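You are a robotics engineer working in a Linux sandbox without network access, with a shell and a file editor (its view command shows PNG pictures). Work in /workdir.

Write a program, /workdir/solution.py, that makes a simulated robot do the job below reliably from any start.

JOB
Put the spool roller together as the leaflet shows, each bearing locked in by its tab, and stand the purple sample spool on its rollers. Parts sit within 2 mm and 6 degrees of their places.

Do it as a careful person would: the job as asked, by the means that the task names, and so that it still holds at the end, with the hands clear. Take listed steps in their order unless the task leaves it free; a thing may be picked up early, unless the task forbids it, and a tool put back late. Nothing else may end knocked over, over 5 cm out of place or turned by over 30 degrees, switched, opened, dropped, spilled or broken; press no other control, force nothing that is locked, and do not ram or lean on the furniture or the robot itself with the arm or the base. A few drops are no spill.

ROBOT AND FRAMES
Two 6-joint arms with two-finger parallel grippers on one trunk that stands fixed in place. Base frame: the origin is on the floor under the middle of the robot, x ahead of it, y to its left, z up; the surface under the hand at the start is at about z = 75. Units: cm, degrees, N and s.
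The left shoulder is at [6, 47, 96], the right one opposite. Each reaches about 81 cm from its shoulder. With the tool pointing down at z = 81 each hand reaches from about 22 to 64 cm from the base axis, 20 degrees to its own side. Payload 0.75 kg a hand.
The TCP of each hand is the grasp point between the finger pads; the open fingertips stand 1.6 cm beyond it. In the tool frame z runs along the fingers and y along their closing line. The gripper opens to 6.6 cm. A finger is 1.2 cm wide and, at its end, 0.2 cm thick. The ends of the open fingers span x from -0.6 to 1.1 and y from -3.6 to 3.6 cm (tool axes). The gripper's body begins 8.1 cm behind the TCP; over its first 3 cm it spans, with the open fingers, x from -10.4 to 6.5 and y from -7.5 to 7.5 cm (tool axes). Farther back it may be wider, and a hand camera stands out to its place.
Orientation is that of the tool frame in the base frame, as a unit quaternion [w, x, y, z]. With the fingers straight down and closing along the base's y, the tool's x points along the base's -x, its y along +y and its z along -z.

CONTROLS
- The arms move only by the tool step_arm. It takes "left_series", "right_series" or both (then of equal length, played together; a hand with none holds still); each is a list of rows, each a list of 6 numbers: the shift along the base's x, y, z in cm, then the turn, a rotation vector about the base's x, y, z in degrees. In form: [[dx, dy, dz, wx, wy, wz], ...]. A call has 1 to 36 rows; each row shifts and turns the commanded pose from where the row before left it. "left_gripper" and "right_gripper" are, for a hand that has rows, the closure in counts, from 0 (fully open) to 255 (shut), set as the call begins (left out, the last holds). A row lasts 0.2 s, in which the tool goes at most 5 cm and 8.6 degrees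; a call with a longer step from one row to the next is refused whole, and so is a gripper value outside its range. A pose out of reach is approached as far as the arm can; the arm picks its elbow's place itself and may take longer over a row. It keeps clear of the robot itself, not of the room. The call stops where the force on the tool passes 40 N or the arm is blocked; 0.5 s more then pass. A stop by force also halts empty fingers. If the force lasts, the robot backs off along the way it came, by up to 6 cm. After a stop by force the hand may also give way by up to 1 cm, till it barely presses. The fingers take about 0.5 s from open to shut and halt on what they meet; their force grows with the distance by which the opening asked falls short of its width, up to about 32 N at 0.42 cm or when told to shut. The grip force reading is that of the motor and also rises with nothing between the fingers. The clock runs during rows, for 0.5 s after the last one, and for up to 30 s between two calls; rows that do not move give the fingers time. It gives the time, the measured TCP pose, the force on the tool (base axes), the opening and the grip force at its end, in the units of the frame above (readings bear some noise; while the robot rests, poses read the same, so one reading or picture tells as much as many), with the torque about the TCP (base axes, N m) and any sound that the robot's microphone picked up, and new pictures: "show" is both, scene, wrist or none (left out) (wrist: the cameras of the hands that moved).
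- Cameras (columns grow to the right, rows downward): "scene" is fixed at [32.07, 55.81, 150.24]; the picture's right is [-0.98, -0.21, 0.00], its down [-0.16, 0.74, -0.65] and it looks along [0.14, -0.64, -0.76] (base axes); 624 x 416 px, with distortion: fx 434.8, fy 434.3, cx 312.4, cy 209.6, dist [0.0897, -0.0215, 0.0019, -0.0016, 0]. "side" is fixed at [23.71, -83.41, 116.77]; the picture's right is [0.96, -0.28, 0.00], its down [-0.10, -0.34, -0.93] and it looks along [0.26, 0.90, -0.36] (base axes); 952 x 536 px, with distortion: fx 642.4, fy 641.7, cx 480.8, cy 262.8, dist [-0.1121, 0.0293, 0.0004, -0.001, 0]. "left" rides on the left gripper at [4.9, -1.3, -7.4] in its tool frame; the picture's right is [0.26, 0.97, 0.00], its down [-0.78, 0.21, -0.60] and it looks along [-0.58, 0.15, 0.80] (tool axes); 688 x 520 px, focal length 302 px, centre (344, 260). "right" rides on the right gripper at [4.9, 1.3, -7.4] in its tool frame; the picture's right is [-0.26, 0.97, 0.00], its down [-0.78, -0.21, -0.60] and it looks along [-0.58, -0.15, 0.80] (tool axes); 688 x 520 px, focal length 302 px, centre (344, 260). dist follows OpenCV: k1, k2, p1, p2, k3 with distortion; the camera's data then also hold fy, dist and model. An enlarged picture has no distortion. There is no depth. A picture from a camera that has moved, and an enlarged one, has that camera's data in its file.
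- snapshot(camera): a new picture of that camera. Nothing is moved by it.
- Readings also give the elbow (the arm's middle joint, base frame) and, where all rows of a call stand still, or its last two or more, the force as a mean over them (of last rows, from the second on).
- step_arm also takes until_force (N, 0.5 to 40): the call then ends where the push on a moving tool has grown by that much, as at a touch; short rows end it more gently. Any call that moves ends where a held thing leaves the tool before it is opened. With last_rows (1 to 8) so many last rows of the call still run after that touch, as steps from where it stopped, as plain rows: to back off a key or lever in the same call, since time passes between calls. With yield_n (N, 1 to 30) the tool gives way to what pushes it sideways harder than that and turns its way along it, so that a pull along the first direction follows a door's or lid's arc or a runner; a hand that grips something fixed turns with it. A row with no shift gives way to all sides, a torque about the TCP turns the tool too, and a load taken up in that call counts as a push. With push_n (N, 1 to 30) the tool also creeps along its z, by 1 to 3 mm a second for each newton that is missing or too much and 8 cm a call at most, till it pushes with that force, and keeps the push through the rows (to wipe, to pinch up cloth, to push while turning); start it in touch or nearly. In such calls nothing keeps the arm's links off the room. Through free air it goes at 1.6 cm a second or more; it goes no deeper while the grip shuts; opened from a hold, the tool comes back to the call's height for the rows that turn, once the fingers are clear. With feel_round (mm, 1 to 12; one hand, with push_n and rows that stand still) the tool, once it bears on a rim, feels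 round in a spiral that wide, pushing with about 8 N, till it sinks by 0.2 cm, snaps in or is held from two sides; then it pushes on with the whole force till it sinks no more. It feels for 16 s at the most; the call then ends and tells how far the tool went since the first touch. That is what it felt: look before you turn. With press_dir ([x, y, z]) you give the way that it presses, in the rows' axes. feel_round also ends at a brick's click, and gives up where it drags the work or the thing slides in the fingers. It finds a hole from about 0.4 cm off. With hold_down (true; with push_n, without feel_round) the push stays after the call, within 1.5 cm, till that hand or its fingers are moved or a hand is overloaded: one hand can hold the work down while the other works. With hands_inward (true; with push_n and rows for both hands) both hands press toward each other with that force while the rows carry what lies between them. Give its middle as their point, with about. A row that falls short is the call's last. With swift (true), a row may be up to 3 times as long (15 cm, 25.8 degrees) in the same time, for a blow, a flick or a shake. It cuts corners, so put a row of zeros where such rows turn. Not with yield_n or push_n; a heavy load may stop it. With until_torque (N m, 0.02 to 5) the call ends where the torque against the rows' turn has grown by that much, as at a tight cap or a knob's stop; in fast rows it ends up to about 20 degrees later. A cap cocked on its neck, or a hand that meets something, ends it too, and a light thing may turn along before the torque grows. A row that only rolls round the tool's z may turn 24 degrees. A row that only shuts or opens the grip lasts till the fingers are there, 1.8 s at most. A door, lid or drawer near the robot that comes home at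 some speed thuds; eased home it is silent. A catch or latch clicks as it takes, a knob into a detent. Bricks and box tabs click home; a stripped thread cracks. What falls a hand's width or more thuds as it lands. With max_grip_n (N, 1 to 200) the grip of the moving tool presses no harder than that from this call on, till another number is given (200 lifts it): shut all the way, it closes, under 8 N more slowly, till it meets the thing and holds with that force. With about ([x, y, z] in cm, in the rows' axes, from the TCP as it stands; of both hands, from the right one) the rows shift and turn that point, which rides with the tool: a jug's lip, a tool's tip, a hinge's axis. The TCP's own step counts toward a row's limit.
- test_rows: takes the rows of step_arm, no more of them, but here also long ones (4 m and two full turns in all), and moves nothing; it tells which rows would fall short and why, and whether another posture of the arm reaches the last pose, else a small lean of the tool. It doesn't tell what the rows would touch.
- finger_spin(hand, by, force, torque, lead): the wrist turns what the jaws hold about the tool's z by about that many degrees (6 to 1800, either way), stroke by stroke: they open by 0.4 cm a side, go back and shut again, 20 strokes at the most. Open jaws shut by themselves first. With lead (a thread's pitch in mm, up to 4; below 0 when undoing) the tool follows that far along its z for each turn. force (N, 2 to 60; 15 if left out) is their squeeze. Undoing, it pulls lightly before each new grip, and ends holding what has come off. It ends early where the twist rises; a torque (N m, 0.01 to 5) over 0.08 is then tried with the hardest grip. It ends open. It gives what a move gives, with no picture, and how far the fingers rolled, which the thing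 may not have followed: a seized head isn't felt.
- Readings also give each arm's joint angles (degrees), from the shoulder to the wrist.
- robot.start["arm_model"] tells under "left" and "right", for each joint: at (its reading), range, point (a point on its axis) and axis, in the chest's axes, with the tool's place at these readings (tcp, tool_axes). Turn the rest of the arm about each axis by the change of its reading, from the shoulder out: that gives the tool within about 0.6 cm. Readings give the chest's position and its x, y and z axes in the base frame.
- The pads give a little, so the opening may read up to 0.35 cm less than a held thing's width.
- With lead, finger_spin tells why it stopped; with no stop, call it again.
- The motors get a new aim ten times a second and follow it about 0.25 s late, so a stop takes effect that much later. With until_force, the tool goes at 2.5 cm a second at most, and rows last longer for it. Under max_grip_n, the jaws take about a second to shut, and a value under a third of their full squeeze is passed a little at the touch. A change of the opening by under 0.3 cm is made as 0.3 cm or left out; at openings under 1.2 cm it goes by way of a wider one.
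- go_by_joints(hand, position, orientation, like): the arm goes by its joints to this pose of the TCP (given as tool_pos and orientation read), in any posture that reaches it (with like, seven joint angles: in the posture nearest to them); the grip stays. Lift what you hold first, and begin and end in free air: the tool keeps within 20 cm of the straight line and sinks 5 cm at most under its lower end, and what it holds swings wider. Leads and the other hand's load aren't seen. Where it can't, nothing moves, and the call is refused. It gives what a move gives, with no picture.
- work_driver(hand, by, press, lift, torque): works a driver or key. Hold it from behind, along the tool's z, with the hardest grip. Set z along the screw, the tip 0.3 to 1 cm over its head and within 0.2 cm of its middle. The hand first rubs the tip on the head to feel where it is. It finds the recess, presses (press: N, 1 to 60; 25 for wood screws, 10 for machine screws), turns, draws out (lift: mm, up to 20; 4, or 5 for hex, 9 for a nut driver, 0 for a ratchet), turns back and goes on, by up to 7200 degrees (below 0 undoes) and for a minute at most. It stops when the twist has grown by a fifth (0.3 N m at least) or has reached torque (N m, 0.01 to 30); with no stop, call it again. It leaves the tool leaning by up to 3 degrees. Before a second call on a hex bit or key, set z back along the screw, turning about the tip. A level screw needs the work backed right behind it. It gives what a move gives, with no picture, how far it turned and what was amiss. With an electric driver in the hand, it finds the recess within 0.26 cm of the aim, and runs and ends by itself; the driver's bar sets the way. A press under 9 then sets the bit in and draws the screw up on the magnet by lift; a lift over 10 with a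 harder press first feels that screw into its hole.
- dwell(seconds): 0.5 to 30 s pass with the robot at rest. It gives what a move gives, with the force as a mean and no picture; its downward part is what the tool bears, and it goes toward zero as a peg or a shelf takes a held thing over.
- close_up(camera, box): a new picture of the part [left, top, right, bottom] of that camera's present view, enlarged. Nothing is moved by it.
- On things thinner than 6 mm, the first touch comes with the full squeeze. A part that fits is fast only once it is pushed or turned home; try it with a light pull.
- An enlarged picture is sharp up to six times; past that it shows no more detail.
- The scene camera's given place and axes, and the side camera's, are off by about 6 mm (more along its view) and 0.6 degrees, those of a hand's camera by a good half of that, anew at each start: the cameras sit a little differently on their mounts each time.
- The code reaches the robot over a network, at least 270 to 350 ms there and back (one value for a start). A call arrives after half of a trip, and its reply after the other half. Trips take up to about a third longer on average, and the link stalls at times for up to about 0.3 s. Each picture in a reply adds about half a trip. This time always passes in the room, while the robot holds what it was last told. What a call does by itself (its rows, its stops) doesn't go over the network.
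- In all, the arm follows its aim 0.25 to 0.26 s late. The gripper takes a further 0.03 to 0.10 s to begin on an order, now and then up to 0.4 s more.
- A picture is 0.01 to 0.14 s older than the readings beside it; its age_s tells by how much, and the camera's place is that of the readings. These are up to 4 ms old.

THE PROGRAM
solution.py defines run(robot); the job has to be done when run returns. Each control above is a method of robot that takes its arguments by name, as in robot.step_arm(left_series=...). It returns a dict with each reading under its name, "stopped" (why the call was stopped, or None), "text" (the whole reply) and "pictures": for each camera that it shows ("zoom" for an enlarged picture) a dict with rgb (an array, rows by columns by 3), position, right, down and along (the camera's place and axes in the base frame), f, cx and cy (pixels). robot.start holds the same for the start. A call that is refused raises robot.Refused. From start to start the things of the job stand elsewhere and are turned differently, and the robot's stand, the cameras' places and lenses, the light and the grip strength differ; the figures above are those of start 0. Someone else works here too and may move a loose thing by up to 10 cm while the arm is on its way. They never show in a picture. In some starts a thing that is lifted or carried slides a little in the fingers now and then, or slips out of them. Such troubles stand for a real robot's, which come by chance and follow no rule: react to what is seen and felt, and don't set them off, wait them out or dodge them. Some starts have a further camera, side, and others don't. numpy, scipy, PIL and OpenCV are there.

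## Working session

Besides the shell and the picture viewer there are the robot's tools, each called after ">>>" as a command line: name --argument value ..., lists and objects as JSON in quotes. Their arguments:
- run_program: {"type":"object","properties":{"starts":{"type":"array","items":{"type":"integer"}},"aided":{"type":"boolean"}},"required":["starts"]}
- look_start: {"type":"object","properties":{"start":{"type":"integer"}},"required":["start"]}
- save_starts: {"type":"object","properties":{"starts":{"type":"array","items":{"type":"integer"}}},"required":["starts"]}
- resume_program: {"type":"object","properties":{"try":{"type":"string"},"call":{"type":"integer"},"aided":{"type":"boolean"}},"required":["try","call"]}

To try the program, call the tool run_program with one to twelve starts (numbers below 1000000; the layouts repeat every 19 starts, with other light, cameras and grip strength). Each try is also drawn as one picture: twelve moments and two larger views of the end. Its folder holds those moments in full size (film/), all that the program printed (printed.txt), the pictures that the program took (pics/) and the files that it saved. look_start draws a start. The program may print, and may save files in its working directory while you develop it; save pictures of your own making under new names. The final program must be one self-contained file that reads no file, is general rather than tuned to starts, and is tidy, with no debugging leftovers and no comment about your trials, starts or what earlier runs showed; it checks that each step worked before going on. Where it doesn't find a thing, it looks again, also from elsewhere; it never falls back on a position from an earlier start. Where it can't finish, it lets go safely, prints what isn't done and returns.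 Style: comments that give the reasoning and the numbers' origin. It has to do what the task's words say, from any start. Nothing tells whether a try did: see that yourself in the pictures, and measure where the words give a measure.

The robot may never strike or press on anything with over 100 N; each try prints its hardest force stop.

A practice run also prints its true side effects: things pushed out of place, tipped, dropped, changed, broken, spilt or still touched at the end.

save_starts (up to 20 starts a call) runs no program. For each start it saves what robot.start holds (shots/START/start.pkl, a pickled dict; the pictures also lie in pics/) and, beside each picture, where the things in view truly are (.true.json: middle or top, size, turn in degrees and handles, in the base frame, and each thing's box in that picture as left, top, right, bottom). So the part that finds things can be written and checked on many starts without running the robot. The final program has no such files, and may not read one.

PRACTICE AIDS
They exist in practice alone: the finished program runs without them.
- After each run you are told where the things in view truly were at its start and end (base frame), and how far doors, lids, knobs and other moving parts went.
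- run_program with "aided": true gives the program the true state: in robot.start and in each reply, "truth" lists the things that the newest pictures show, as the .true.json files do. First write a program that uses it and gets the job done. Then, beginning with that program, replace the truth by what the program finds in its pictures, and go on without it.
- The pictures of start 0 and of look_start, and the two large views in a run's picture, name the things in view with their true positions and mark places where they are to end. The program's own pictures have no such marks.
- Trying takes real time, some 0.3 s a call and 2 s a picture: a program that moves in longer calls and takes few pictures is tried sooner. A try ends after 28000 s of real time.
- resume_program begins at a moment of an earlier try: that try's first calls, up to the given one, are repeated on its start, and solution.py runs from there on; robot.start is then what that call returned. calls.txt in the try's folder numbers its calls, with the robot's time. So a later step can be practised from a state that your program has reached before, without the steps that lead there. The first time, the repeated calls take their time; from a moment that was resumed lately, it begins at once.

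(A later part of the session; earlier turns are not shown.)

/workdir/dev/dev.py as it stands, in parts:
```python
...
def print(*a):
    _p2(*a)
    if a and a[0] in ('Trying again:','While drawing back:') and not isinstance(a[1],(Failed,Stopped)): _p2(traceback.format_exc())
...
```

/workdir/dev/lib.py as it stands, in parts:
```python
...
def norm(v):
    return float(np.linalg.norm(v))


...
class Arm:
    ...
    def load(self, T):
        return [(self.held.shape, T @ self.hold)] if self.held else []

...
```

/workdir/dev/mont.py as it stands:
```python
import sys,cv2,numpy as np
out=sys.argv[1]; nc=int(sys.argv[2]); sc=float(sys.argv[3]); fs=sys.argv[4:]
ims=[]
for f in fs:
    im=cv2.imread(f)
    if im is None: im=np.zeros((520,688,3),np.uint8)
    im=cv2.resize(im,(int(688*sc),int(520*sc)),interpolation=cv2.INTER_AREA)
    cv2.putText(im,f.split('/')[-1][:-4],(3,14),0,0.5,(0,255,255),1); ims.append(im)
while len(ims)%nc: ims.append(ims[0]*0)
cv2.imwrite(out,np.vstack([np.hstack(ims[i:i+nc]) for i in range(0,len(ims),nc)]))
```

```bash
cd /workdir; python3 dev/mont.py /tmp/m.png 4 0.5 $(for i in 0 1 2 3 4 5 6 7 8 9 10 11 12 13 14 15 16 17 18; do ls shots/$i/pics/*side.png 2>/dev/null; done | head -16); cat dev/src/80_plan.py
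```

```text
# --------------------------------------------------------------------------- Choosing arm and grasp
# Choices are ranked by a cost (see Grasp); the weights only trade one comfort against another.

# From this far behind its grasp a part shows whole between the open fingers.
HOVER = 7.0
# The cost of what can't be done; it grows on from there by how far it is off.
BARRED = 100.0
# The base is dragged by this much at a time, and any other part shoved, and then sought again.
DRAG, SHOVE = 5.0, 2.4


def strain(arm, T):
    """How awkward a tool pose is: by its lean, the camera's slant and the room that the joints have left."""
    lean = angle(T[:3, 2], -UP)
    # The hand has to rise by 4 cm from there, and beyond a lean of 62 degrees its body meets the bench.
    room = min(arm.room(T), arm.room(shifted(T, 4 * UP)), 4 * (62 - lean)) if lean < 67 else -99
    if room < 0:
        return BARRED * (1 - room / 8)
    slant = angle(T[:3, :3] @ ((PAD_X, 0, 2) - arm.mount[:3, 3]), -UP)
    # Other things being equal, each arm keeps to its own side.
    return (lean / 30) ** 2 + max(0, slant - 50) / 15 + 0.3 * max(0, 10 - room) - 0.02 * arm.side * T[1, 3] + 1


def crowding(arm, T, gap, others):
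    """A cost for how near the hand comes to other things at T, and where it hovers behind that."""
    cost, back = 0.0, back_off(T, HOVER)
    # The fingertips are steered to a millimetre and may brush a thing; the bulk is known less exactly.
    for bodies, least, wanted in ((arm.fingers(T, gap), 0.04, 0.35), (arm.bulk(T), 0.3, 1.3),
                                  (arm.fingers(back, OPEN) + arm.bulk(back), 0.3, 1.0)):
        room = clearance(bodies, others, wanted)
        if room < least:
            return BARRED * (1 + (least - room) / (least + 0.12))
        cost += 3 * ((wanted - room) / (wanted - least)) ** 2
    return cost


def best_stance(arm, poses, grasp, others, limit=BARRED):
    """The cheapest way under limit to have a grasp on a part at one of the poses: (cost, index, turn)."""
    # Only hands that point down to within 63 degrees are worth a look.
    found = [(strain(arm, T @ turn @ grasp.pose), i, turn) for i, T in enumerate(poses) for turn in grasp.turns
             if T[2, :3] @ turn[:3, :3] @ grasp.pose[:3, 2] < -0.45]
    best = (limit, None, None)
    for cost, i, turn in sorted(found, key=lambda f: f[0]):
        if cost >= best[0]:
            break
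        cost += crowding(arm, poses[i] @ turn @ grasp.pose, grasp.gap, others)
        if cost < best[0]:
            best = (cost, i, turn)
    return best


Plan = collections.namedtuple('Plan', 'cost arm thing grasp')


def takes(bench, things, arms=None):
    """All ways to take one of the things, the cheapest first."""
    found = []
    for thing, arm in itertools.product(things, arms or bench.arms):
        others = bench.bodies(thing)
        for grasp in GRASPS[thing.kind]:
            cost, _, turn = best_stance(arm, [thing.T], grasp, others)
            if turn is not None:
                T = thing.T @ turn @ grasp.pose
                # What has been tried on this thing before, and so did not serve, comes last.
                cost += 3 * sum(norm(apart(T, tried)[3:]) < 10 for tried in thing.tried)
                cost += grasp.cost + 0.003 * np.abs(arm.joints_for(T) - arm.q).max()
                found.append(Plan(cost, arm, thing, grasp._replace(pose=turn @ grasp.pose)))
    return sorted(found, key=lambda take: take.cost)


def best_plan(bench, options, goals):
    """The cheapest of these ways to take a thing with which it can be put at one of the goals, or None."""
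    best, limit = None, BARRED
    for take in options:
        if take.cost >= limit:
            break
        others = bench.bodies(take.thing)
        cost, i, _ = best_stance(take.arm, goals, take.grasp, others, limit - take.cost)
        if i is not None:
            limit = take.cost + cost
            best = take._replace(cost=limit)
    return best


def free_spots(bench, thing):
    """Poses in which the thing could lie clear of all else: on the trays, or on the bench between them."""
    middle = (bench.trays[0][:3, 3] + bench.trays[1][:3, 3]) / 2
    # On a tray, two strips run between the rows of holders.
    places = [carry(tray, (x, y, 0)) for y in (3.1, 15) for x in (0, -3, 3, -6, 6) for tray in bench.trays[::-1]]
    places += [np.r_[middle[:2] + (x, y), TABLE] for x in (-2, -5, 2, 6, 10) for y in (-8.8, 8.8, 0, -3, 3)]
    # Till the rollers are in, the base's top is the widest free space.
    places += [carry(base.T, (x, y, BASE_TOP)) for base in bench.all(BASE) if thing.kind is FRAME
               for x in (0, -2, 2) for y in (0, -2, 2)]
    others, front = bench.bodies(thing), bench.front()
    # It is tested lifted off its floor, which would else count as an obstacle.
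    return [T for place in places for T in stood_at(place, thing.kind.layings, 30)
            if carry(T, thing.shape.skin)[:, 0].min() > front
            and clearance([(thing.shape, shifted(T, 0.45 * UP))], others, 0.4) >= 0.4]


def relay_plan(bench, things, goals):
    """Where no grasp suits both ends: a way to put a thing down so that one does, as (plan, spot)."""
    found = []
    for thing in things:
        options, now = takes(bench, [thing]), thing.T
        for spot in free_spots(bench, thing) if options else []:
            first = best_plan(bench, options, [spot])
            thing.T = thing.kind.settled(spot, carry(spot, thing.shape.skin)[:, 2].min())
            second = first and best_plan(bench, takes(bench, [thing]), goals)
            thing.T = now
            if second:
                found.append((first._replace(cost=first.cost + second.cost), spot))
            # The world doesn't wait, so the best of a few has to do.
            if len(found) >= 5:
                break
        if found:
            return min(found, key=lambda f: f[0].cost)
    return None, None


def hook_plan(bench, base, goal):
    """How to drag the base a step toward the goal, as (arm, tool pose with the tips in a slot, way)."""
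    others, found = bench.bodies(base), []
    straight = unit((goal[:3, 3] - base.T[:3, 3]) * (1, 1, 0))
    ways = [rot(turn * UP) @ straight for turn in (0, 20, -20, 40, -40, 60, -60, 80, -80)]
    # The straightest of the ways on which the base passes the trays.
    way = max(ways, key=lambda way: min(clearance([(base.shape, shifted(base.T, step * way + 0.8 * UP))], others, 0.5)
                                        for step in (DRAG / 2, DRAG)))
    for arm, x, y in itertools.product(bench.arms, (-4.4, -2.2, 0, 2.2, 4.4), (-SLOT_Y, SLOT_Y)):
        point = carry(base.T, (x, y, BASE_TOP - 0.2))
        # Hooked beside or behind its middle, the base would swing round.
        swinging = 2 * angle((point - base.T[:3, 3]) * (1, 1, 0), way) / 45
        for turn, lean, m in itertools.product((-25, 0, 25), (20, 35, 48, 56), (1, -1)):
            ahead = -arm.sight(point, turn, lean)
            T = grasp_pose(point, m * unit(np.cross(UP, ahead)), ahead, 0)
            found.append((swinging + strain(arm, T) + strain(arm, shifted(T, DRAG * way)), arm, T))
    for cost, arm, T in sorted(found, key=lambda f: f[0]):
        if cost < BARRED and all(crowding(arm, shifted(T, step * way), 0, others) < 4 for step in (0, DRAG)):
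            return arm, T, way
    raise Failed('the base is out of reach')


def shove_plan(bench, thing):
    """How to push a thing out of a tight place, as (arm, tool pose with the shut tips behind it, way)."""
    others, skin, found = bench.bodies(thing), carry(thing.T, thing.shape.skin), []
    # It is pushed near its top, so that one that stands on end falls over; nearer still, the tips pass over holders.
    for way, depth in itertools.product(lift('z', polygon(0, 1, 12), 0), (0.8, 0.35)):
        height = max(skin[:, 2].min() + 0.3, skin[:, 2].max() - depth)
        top = skin[skin[:, 2] > height] - thing.centre
        behind = top[np.abs(top @ np.cross(UP, way)) < 0.6] @ way
        if not len(behind) or skin[:, 0].min() + SHOVE * way[0] < bench.front():
            continue
        point = np.r_[(thing.centre + (behind.min() - 0.6) * way)[:2], height]
        room = sum(clearance([(thing.shape, shifted(thing.T, step * way + 0.45 * UP))], others, 1.5)
                   for step in (SHOVE / 2, SHOVE))
        for arm, turn, lean, m in itertools.product(bench.arms, (-30, 0, 30), (0, 20, 35, 50), (1, -1)):
            ahead = -arm.sight(point, turn, lean)
            T = grasp_pose(point, m * unit(way - (way @ ahead) * ahead), ahead, 0)
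            # Nearer to the robot there are more grasps; a push that has been tried comes last.
            cost = strain(arm, T) + strain(arm, shifted(T, SHOVE * way)) - 3 * room + 2 * way[0] - 3 * depth
            found.append((cost + 5 * sum(norm(apart(T, tried)[3:]) < 20 for tried in thing.tried), arm, T, way))
    for cost, arm, T, way in sorted(found, key=lambda f: f[0]):
        if cost < BARRED / 2 and all(crowding(arm, shifted(T, step * way), 0, others) < 6 for step in (0, SHOVE / 2)):
            if clearance(arm.fingers(T, 0), [(thing.shape, thing.T)]) > 0.1:
                return arm, T, way
    raise Failed(f'no finger reaches the {thing.kind.name}')


# -------------------------------------------------------------------------------------- The leaflet

# In a frame's axes (see frame_shape): the middle of a bearing on its cradle and in its pocket,
# the outer face of the rails, and the foot of a tab between them.
CRADLE_Y, BEARING_Y, RAILS_Y, TAB_Y, TAB_Z = 1.45, 0.2, 1.19, 0.75, 2.8


class Place:
    """Where a part belongs, in the base's axes; its anchors are the places of the parts that hold it."""

    def __init__(self, kind, T, anchors):
        self.kind, self.T, self.anchors = kind, T, anchors
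        # The part that has been put here, and whether a picture has still to show that it sits right.
        self.thing, self.unchecked = None, False
        # A bearing's lock is the place of its tab; that is barred if the tab has stood on the bearing.
        self.lock, self.barred = None, False

    @property
    def locked(self):
        """Whether this is a bearing with its tab in, which hides it from camera and fingers."""
        return bool(self.lock and self.lock.thing)

    @property
    def out(self):
        """How far out from the middle of its frame a bearing sits."""
        return CRADLE_Y + (inv(self.T) @ self.thing.seat)[1, 3]

    @property
    def home(self):
        """Whether the part is all the way in; a bearing that is 0.6 mm short just lets the tab pass."""
        return self.kind is not BEARING or (self.out < BEARING_Y + 0.06 and not self.lock.barred)


def leaflet(base):
    """The places of all parts, in the leaflet's order and in the groups that are built together."""
    frames = [Place(FRAME, flip @ pose(at=(0, SLOT_Y, SLOT_FLOOR)), [base]) for flip in FLIPS]
    rollers = [Place(ROLLER, pose(at=(x, 0, SLOT_FLOOR + SEAT_Z)), frames) for x in (-SEAT_X, SEAT_X)]
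    # The two bearings of a roller are set on their cradles, and then pushed in together.
    bearings = [[Place(BEARING, frame.T @ pose(at=(m * x, CRADLE_Y, SEAT_Z)), [frame])
                 for frame, m in zip(frames, (1, -1))] for x in (-SEAT_X, SEAT_X)]
    tabs = [Place(TAB, frame.T @ pose(at=(x, TAB_Y, TAB_Z)), [frame]) for frame in frames for x in (-SEAT_X, SEAT_X)]
    for bearing in itertools.chain(*bearings):
        bearing.lock = min(tabs, key=lambda tab: norm(apart(tab.T, bearing.T)[:3]))
    guide = Place(GUIDE, pose(at=(HOLE_X, 0, SLOT_FLOOR)), [base])
    # The spool's rims touch both rollers' bodies; its axis is then 7.37 cm from theirs, as measured.
    spool = Place(SPOOL, pose(at=(0, 0, SLOT_FLOOR + SEAT_Z + math.sqrt(7.37 ** 2 - SEAT_X ** 2))), frames + rollers)
    return [frames, rollers, *bearings, tabs, [guide], [spool]]
```

View /tmp/m.png

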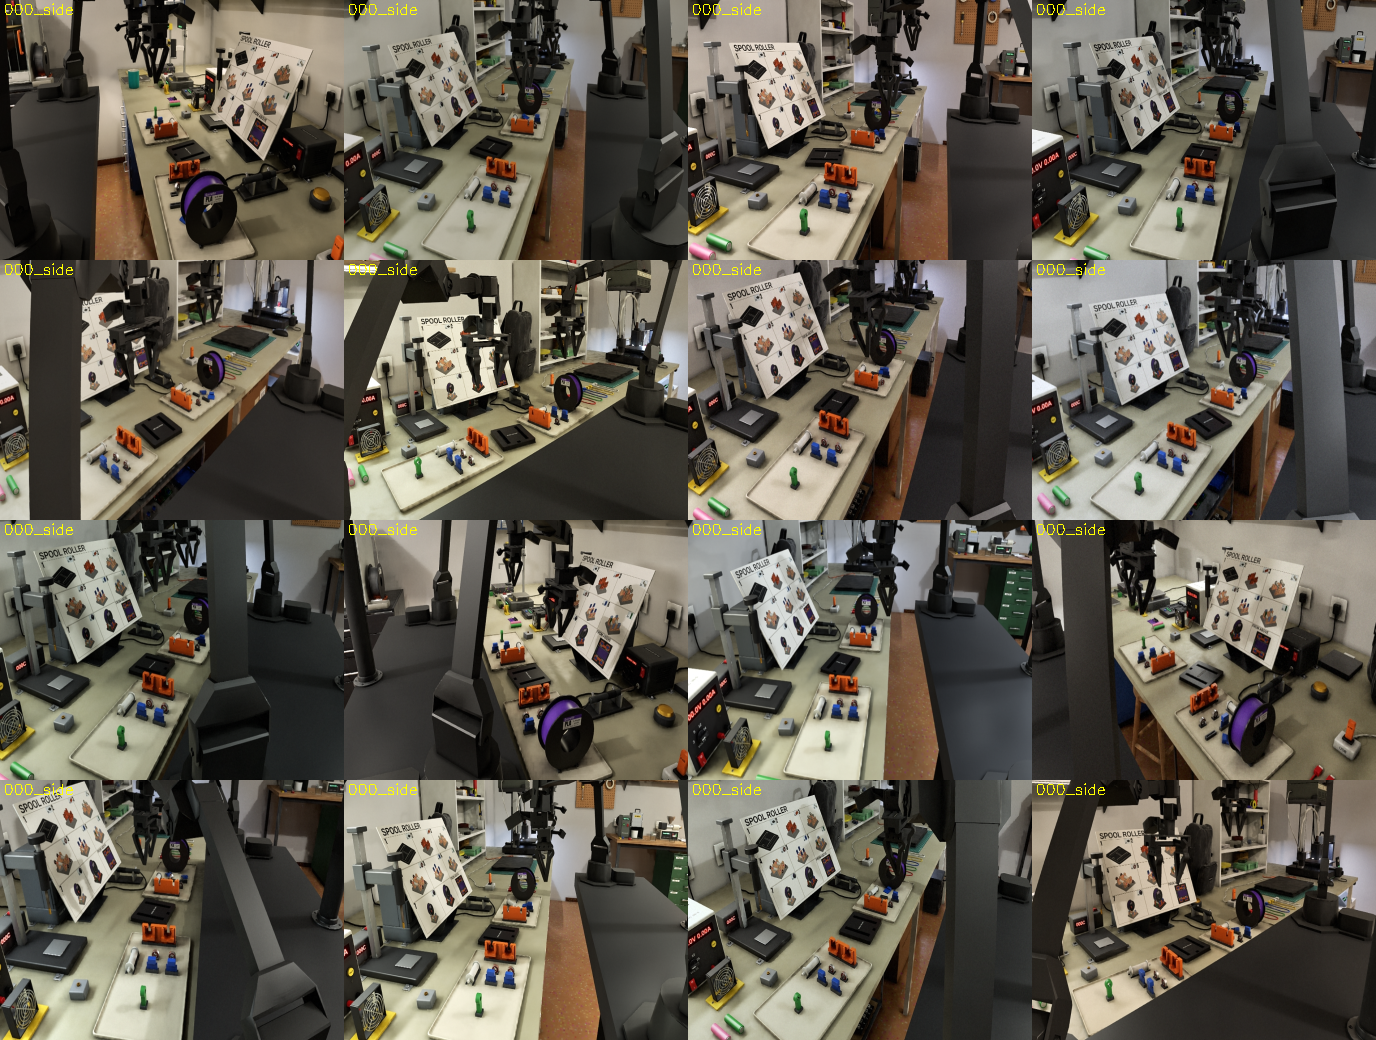

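```bash
cd /workdir; python3 dev/mont.py /tmp/m.png 3 0.8 shots/0/pics/000_right.png shots/3/pics/000_right.png shots/12/pics/000_right.png shots/0/pics/000_side.png shots/12/pics/000_side.png shots/7/pics/000_right.png; python3 -c "
import json,glob
for s in range(19):
    seen={}
    for f in glob.glob(f'shots/{s}/pics/*.true.json'):
        d=json.load(open(f))
        for t in (d if isinstance(d,list) else d.get('things',[])):
            if 'tray' in t['name']: seen[t['name']]=[v for k,v in t.items() if k in ('middle','top','turn')]
    print(s,seen)"
```

```text
0 {'spool tray': []}
1 {'roller tray': []}
2 {'roller tray': []}
3 {'spool tray': []}
4 {'spool tray': []}
5 {'roller tray': []}
6 {'roller tray': []}
7 {'spool tray': []}
8 {'spool tray': []}
9 {'spool tray': []}
10 {'roller tray': []}
11 {'roller tray': []}
12 {'roller tray': []}
13 {'roller tray': []}
14 {'spool tray': []}
15 {'roller tray': []}
16 {'roller tray': []}
17 {'roller tray': []}
18 {'spool tray': []}
```

View /tmp/m.png

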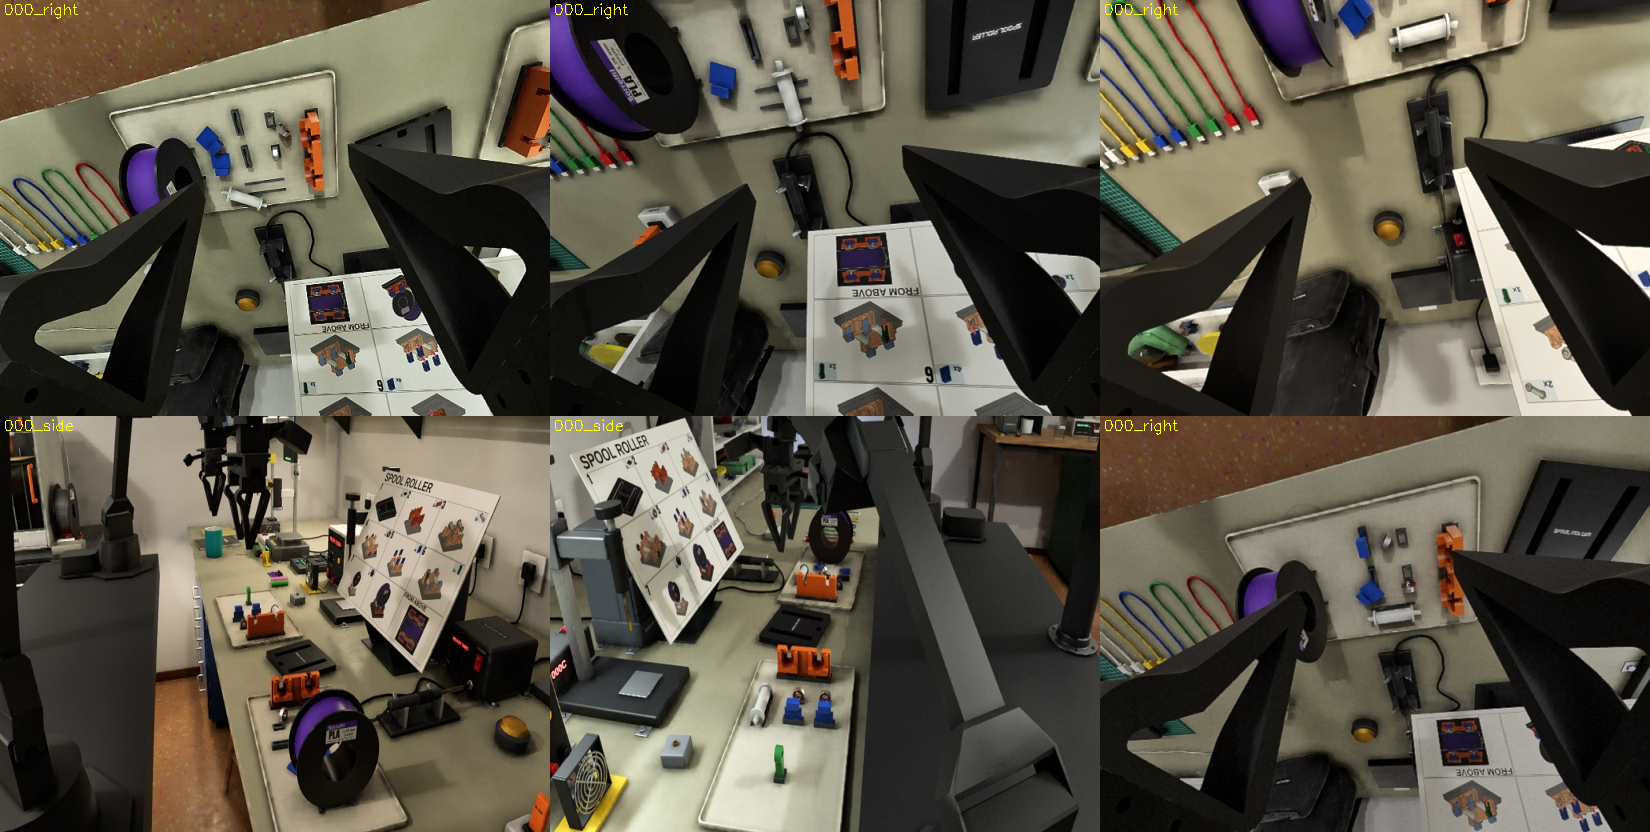

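```bash
cd /workdir; cat > /tmp/tri.py <<'E'
import pickle,numpy as np,cv2,json,glob
np.set_printoptions(precision=1,suppress=True)
def rays(p,px):
    px=np.float64(px).reshape(-1,1,2)
    K=np.array([[p['f'],0,p['cx']],[0,p.get('fy',p['f']),p['cy']],[0,0,1]])
    u=cv2.undistortPoints(px,K,np.float64(p.get('dist',[0]*5))).reshape(-1,2)
    d=np.c_[u,np.ones(len(u))]@np.array([p['right'],p['down'],p['along']]); return d/np.linalg.norm(d,axis=1)[:,None]
def tri(a,da,b,db):
    n=np.cross(da,db); w=b-a; nn=(n*n).sum(1)
    s=(np.cross(w,db)*n).sum(1)/nn; t=(np.cross(w,da)*n).sum(1)/nn
    P,Q=a+s[:,None]*da,b+t[:,None]*db
    return (P+Q)/2,np.linalg.norm(P-Q,axis=1),np.minimum(s,t)
def tray(s):
    for f in glob.glob(f'shots/{s}/pics/*.true.json'):
        d=json.load(open(f))
        fr=[t for t in (d if isinstance(d,list) else d.get('things',[])) if 'frame' in t['name']]
        if len(fr)==2:
            k=[k for k in fr[0] if k.startswith(('middle','top','at','pos'))][0]
            return sorted([t[k] for t in fr],key=lambda p:p[1])
p=pickle.load(open('shots/0/start.pkl','rb'))['pictures']
print(tri(np.array(p['right']['position']),rays(p['right'],[(356,351)]),np.array(p['side']['position']),rays(p['side'],[(725,330)])),tray(0))
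sift=cv2.SIFT_create(4000)
for s in range(19):
    p=pickle.load(open(f'shots/{s}/start.pkl','rb'))['pictures']; out=[]
    F={k:sift.detectAndCompute(cv2.cvtColor(v['rgb'],cv2.COLOR_RGB2GRAY),None) for k,v in p.items()}
    for a,b in (('left','right'),('right','side'),('left','side')):
        if b not in p: continue
        m=[x for x,y in cv2.BFMatcher().knnMatch(F[a][1],F[b][1],k=2) if x.distance<0.8*y.distance]
        if not m: continue
        P,e,d=tri(np.array(p[a]['position']),rays(p[a],[F[a][0][x.queryIdx].pt for x in m]),np.array(p[b]['position']),rays(p[b],[F[b][0][x.trainIdx].pt for x in m]))
        out+=list(P[(e<1.5)&(d>15)&(P[:,2]>80)&(P[:,2]<120)])
    fr=np.array(tray(s)); out=np.array(out).reshape(-1,3)-(fr[:,0].max(),fr[0,1],0)
    out=out[(out[:,0]>15)&(out[:,0]<45)]
    print(s,fr[:,:2].ravel(),len(out),out[np.argsort(out[:,1])[:3]].tolist() and out[np.argsort(out[:,1])[:3]].ravel())
E
python3 /tmp/tri.py
```

```text
Traceback (most recent call last):
  File "/tmp/tri.py", line 21, in <module>
    print(tri(np.array(p['right']['position']),rays(p['right'],[(356,351)]),np.array(p['side']['position']),rays(p['side'],[(725,330)])),tray(0))
                                                                                                                                         ~~~~^^^
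  File "/tmp/tri.py", line 18, in tray
    k=[k for k in fr[0] if k.startswith(('middle','top','at','pos'))][0]
      ~~~~~~~~~~~~~~~~~~~~~~~~~~~~~~~~~~~~~~~~~~~~~~~~~~~~~~~~~~~~~~~^^^
IndexError: list index out of range
```

```bash
cd /workdir; head -c 400 shots/0/pics/000_right.true.json; echo; sed -i "s/k=\[k for k in fr\[0\].*/k=[k for k,v in fr[0].items() if isinstance(v,list) and len(v)==3][0]/" /tmp/tri.py; python3 /tmp/tri.py
```

```text
{"time_s": 0.0, "things": [{"name": "roller base", "centre": [52.6, -4.0, 75.7], "size": [13.0, 13.2, 1.4], "yaw": -78.0, "tilt": 0, "foot_top_z": [75.0, 76.4], "box": [443, 132, 566, 195]}, {"name": "side frame", "centre": [47.2, 10.9, 77.9], "size": [2.5, 10.4, 5.0], "yaw": 91.0, "tilt": 0, "foot_top_z": [75.4, 80.4], "box": [629, 82, 688, 198]}, {"name": "roller", "centre": [53.2, 19.4, 76.7], 
(array([[ 68.9, -28.1,  82.9]]), array([0.8]), array([48.])) [[46.5, -18.5, 77.9], [47.2, 10.9, 77.9]]
0 [ 46.5 -18.5  47.2  10.9] 29 [30.2 -8.3 98.  29.8 -8.3 97.2 29.8 -8.3 97.2]
1 [46.4 -9.5 45.3 22.1] 29 [29.4 -1.2 95.3 24.2 -0.7 85.3 26.4  4.1 90. ]
2 [ 52.9 -23.8  49.7   8.3] 21 [25.5  0.4 89.9 25.2  0.8 90.  24.4  2.8 88.8]
3 [ 31.8 -19.2  32.6  10. ] 12 [29.4 -3.7 94.2 26.  -3.6 88.9 26.  -3.6 88.9]
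4 [ 48.1 -25.   45.9   6.6] 1 [ 26.9 -35.5  99.3]
5 [ 41.  -29.1  43.7   0.8] 22 [24.2 -4.9 83.5 23.7 -4.7 82.4 28.8  0.9 92.2]
6 [ 46.8 -19.2  46.8  10.2] 45 [29.6 -4.1 88.4 32.5 -1.6 96.6 28.8 -1.5 90.4]
7 [ 51.8 -19.2  51.7  10.5] 66 [27.  -4.2 87.4 27.8 -4.1 88.6 27.8 -4.1 88.6]
8 [ 36.8 -14.2  34.6  12.4] 30 [33.6 12.3 98.8 30.  13.6 92.9 28.2 18.1 90. ]
9 [ 32.  -15.2  32.7  12.9] 30 [27.9 -4.9 90.5 27.9 -3.  90.5 24.9 -2.2 84.9]
10 [ 46.8 -24.2  48.6   7.3] 36 [25.5 -3.8 88.  30.2 -3.5 95.3 43.1 -2.3 99.8]
11 [46.8 -9.2 45.4 19. ] 36 [20.  -3.1 90.3 24.8 -0.6 85.1 35.4  2.4 95. ]
12 [ 33.1 -25.   30.8   4.5] 5 [ 33.7  -3.8 104.9  28.4  15.1  94.9  27.4  16.   93. ]
13 [ 47.5 -14.4  47.4  14.3] 5 [29.5 21.7 89.6 26.4 21.8 84.4 26.7 22.4 84.8]
14 [ 47.  -23.4  46.3   6.7] 44 [32.9 -7.2 97.3 28.1 -4.4 88.3 28.1 -4.4 88.3]
15 [ 36.1 -23.8  35.5   3.7] 33 [25.  -4.4 83.1 25.4 -3.9 84.1 25.  -0.8 82.9]
16 [ 47.3 -19.   48.3   9. ] 53 [29.4 -3.2 94.  25.  -3.  82.8 27.2 -2.2 89.6]
17 [ 38.2 -25.   37.3   5.9] 36 [ 28.6  -6.3  97.8  28.4  -5.8  97.6  30.8  -5.8 102.8]
18 [ 32.  -14.8  33.1  14.8] 28 [30.2 -4.2 93.6 30.2 -4.1 93.6 30.9 -1.6 95. ]
```

```bash
cd /workdir/dev; sed -n 1,30p src/20_shapes.py >/dev/null; grep -n "^def clearance" -A28 src/20_shapes.py; sed -n 355,381p src/20_shapes.py; grep -n "def body" -A12 src/30_arm.py; grep -n "def bulk" -A10 src/30_arm.py; grep -n "def sight" -A8 src/30_arm.py; cat e29.py; cat dev.py | sed -n 1,60p
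```

```text
173:def clearance(bodies, others, far=1.0):
174-    """The least gap between two lists of (shape, pose) and to the bench, if it is under far."""
175-    for shape, T in bodies:
176-        middle = carry(T, shape.centre)
177-        if middle[2] - shape.radius < TABLE + far:
178-            far = min(far, (shape.skin @ T[2, :3]).min() + T[2, 3] - TABLE)
179-        for other, U in others:
180-            if far > 0 and norm(carry(U, other.centre) - middle) < shape.radius + other.radius + far:
181-                between = inv(U) @ T
182-                far = other.nearest(carry(between, shape.skin), far)
183-                far = shape.nearest(carry(inv(between), other.skin), far)
184-    return far
185-
186-
187-# ------------------------------------------------------------------ The kit, its trays and the hand
188-# The bench's height is given. All other sizes were measured on enlarged pictures of the things,
189-# to about 0.2 mm; the bearing is a standard 608 (22 x 8 x 7 mm).
190-
191-TABLE, TRAY_FLOOR = 75.0, 75.4
192-# A frame's bearing seats: this far to either side of its middle, and this high over its foot.
193-SEAT_X, SEAT_Z = 3.0, 3.4
194-# On the base: the slots' distance from the middle, the heights of their floor and of its top, the guide's hole.
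195-SLOT_Y, SLOT_FLOOR, BASE_TOP, HOLE_X = 3.65, 0.4, 1.3, -5.64
196-
197-
198-def frame_shape():
199-    """Origin under the middle of the plate; x along it, y toward the housings, z up."""
200-    s = Shape(0.25)
201-    t = 0.567


def palm_shape():
    """The fingers' rail, the camera, the motor and the wrist: a cross within the body's given spans."""
    s = Shape(0.8)
    s.box(-2.4, 2.4, -7.6, 7.6, -10.4, -7.7)
    s.box(2.4, 6.6, -2.5, 2.5, -9.9, -7.1)
    s.box(-10.8, 3, -2.7, 2.7, -14.4, -9.9)
    s.box(-4, 4, -4, 4, -24, -14.4)
    return s.done()


def block(*bounds):
    s = Shape(2.0)
    s.box(*bounds)
    return s.done()


FINGERS = {side: finger_shape(side) for side in (-1, 1)}
PALM = palm_shape()
FOREARM_BODY = block(-3, 3, -3, 3, 0, 30)
# The beam that carries the arms, grown by the 2 cm that the robot keeps from itself.
TRUNK = block(0, 17.5, -60, 60, 70, 84.5)
# The leaflet and other people's things stand at the back of the bench; x counts from the trays' middles.
CLUTTER = block(20, 24, -60, 60, TABLE, 100)


246:    def body(self, T, gap):
247-        return self.fingers(T, gap) + self.bulk(T) + self.load(T)
248-
249-    def sight(self, point, turn, tilt):
250-        """A way up from point: tilt off the vertical, and turned inward from the way to the shoulder."""
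251-        x, y, _ = self.shoulder - point
252-        return rot((0, 0, math.atan2(y, x) / RAD + self.side * turn)) @ rot((0, tilt, 0)) @ UP
253-
254-    def find_skew(self):
255-        """The camera's given place is off the readings by a shift of up to 1.5 mm that does not turn with the hand.
256-
257-        So with the hand rolled to one side and then to the other, it can be told from the camera's mount.
258-        """
236:    def bulk(self, T):
237-        """The gripper's body and the forearm as (shape, pose), with the tool at T."""
238-        _, axes, points = self.links(self.joints_for(T) + self.errors[:6])
239-        along = unit(points[3] - points[2])
240-        forearm = self.foot @ pose(np.array([np.cross(axes[2], along), axes[2], along]).T, points[2])
241-        return [(PALM, T), (FOREARM_BODY, forearm)]
242-
243-    def load(self, T):
244-        return [(self.held.shape, T @ self.hold)] if self.held else []
245-
246-    def body(self, T, gap):
249:    def sight(self, point, turn, tilt):
250-        """A way up from point: tilt off the vertical, and turned inward from the way to the shoulder."""
251-        x, y, _ = self.shoulder - point
252-        return rot((0, 0, math.atan2(y, x) / RAD + self.side * turn)) @ rot((0, tilt, 0)) @ UP
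253-
254-    def find_skew(self):
255-        """The camera's given place is off the readings by a shift of up to 1.5 mm that does not turn with the hand.
256-
257-        So with the hand rolled to one side and then to the other, it can be told from the camera's mount.
_cu=Arm.picture
def run(robot):
    import glob
    t=robot.start['t']
    path={2765:'056_start247/cp_1135.pkl'}
    b=restore(Job,Proxy(robot),'/workdir/runs/'+min(path.items(),key=lambda p:abs(p[0]-t))[1])
    def job():
        place=b.places[-1]
        for i in range(16):
            NF[0]=-5
            b.work()
            r=robot.snapshot(camera='scene')
            tr={t['name']:t['centre'] for t in r.get('truth',[]) if t['name'] in('roller base','sample spool')}
            print('TRUTH',i,tr,[t['centre'][1] for t in r.get('truth',[]) if t['name'] in('side frame','roller')])
            if i<15 and place.thing:
                place.thing.seat=None; place.thing.tried=[]; place.thing=None
    finish(b,job)
# ---- dev helpers
import traceback,os,sys
class Proxy:
    def __init__(s,robot): s.r=robot; s.start=robot.start; s.Refused=robot.Refused; s.n=0; s.t=0; s.pics=0
    def __getattr__(s,k):
        f=getattr(s.r,k)
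        def g(**a):
            s.n+=1; r=f(**a); s.t=r.get('t',s.t); s.pics+=k in('snapshot','close_up')
            snd=[l for l in r.get('text','').split('\n') if any(w in l.lower() for w in ('click','sound','hear','thud','snap'))]
            if snd and k=='step_arm': print('   SOUND',s.n,snd)
            if r.get('stopped'): print('   STOPPED',s.n,r['stopped'])
            for l in r.get('text','').split('\n'):
                if 'out of reach' in l: print('   SHORT',s.n,l[:170])
            return r
        return g
KINDS={k.name:k for k in PARTS}
NP=[0]; LAST={}; JOB=[]
def keep(name,pic,items=(),others=(),raw=False):
    NP[0]+=1; n=f'p{NP[0]:03d}_{name}'
    cv2.imwrite(n+'.jpg',draw(pic,items,others),[1,85])
    if raw: cv2.imwrite(n+'.png',pic.rgb[:,:,::-1]); pickle.dump(dict(f=pic.f,cx=pic.centre[0],cy=pic.centre[1],camera=pic.camera,fingers=[T for _,T in pic.fingers],T=[T for _,T in items]),open(n+'.pkl','wb'))
    return n
def places(b): return [b.foot]+[p for g in b.groups for p in g]
def checkpoint(b,name=''):
    ix=lambda t: b.things.index(t) if t in b.things else None
    pickle.dump(dict(n=b.robot.n,arms=[dict(errors=a.errors,aim=a.aim,sag=a.sag,esag=a.empty_sag,drawn=a.drawn_mount,skew=a.skew,held=ix(a.held),hold=a.hold,grasp=a.grasp and tuple(a.grasp),q=a.q,gap=a.gap) for a in b.arms],
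        things=[(t.kind.name,t.T,t.seat) for t in b.things],trays=b.trays,places=[ix(p.thing) for p in places(b)]),open(f'cp_{b.robot.n}.pkl','wb'))
    print('== CP',b.robot.n,name,'t %.0f cpu %.0f pics %d'%(b.robot.t,time.process_time(),b.robot.pics))
def restore(cls,robot,path):
    d=pickle.load(open(path,'rb')); robot.n=d['n']
    pics={a:dict(right=(1,0,0),down=(0,1,0),along=(0,0,1),position=(0,0,0)) for a in('left','right')}
    st=dict(robot.start,pictures=pics)
    for a,s in zip(('left','right'),d['arms']):
        for k,v in (('_orientation',(0,0,1,0)),('_tool_pos',(35,0,100)),('_finger_gap',s.get('gap',OPEN)),('_contact_force',(0,0,0))): st.setdefault(a+k,v)
    robot.start=st; b=cls(robot)
    b.things=[Thing(KINDS[k],T) for k,T,c in d['things']]; b.trays=d['trays']
    b.walls.append((CLUTTER, pose(at=(max(tray[0, 3] for tray in b.trays), 0, 0))))
    for t,x in zip(b.things,d['things']): t.seat=x[2]
    for p,i in zip(places(b),d.get('places',[])):
        if i is not None:
            p.thing=b.things[i]
    for a,s in zip(b.arms,d['arms']):
        a.drawn_mount=s['drawn']; a.skew=s.get('skew',np.zeros(3)); a.set_errors(s['errors']); a.aim=s['aim']; a.sag=s['sag']; a.empty_sag=s.get('esag',s['sag']); a.hold=s['hold']; a.held=None if s['held'] is None else b.things[s['held']]; a.q=s['q']
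        a.grasp=s.get('grasp') and Grasp(*s['grasp'])
    return b
def wrap(cls,name,after=None,before=None):
    f=getattr(cls,name)
    def g(self,*a,**k):
        if before: before(self,*a,**k)
        try: r=f(self,*a,**k)
        except Failed:
            if after and name in('see_hold','inspect'): after(self,'FAIL',*a,**k)
            raise
        if after: after(self,r,*a,**k)
        return r
    setattr(cls,name,g)
def _bf(pic,r,kind,starts,cov,others):
    if len(starts)==28: LAST['alt']=(round(r[2],2),round(pic.merit(kind,r,others),2)); return
    LAST['alt']=''; LAST.update(prev=LAST.get('share',0),pic=pic,kind=kind,shape=kind.shape,T=r[0],share=r[2],others=others,start=starts[-1])
wrap(Picture,'best_fit',_bf)
```

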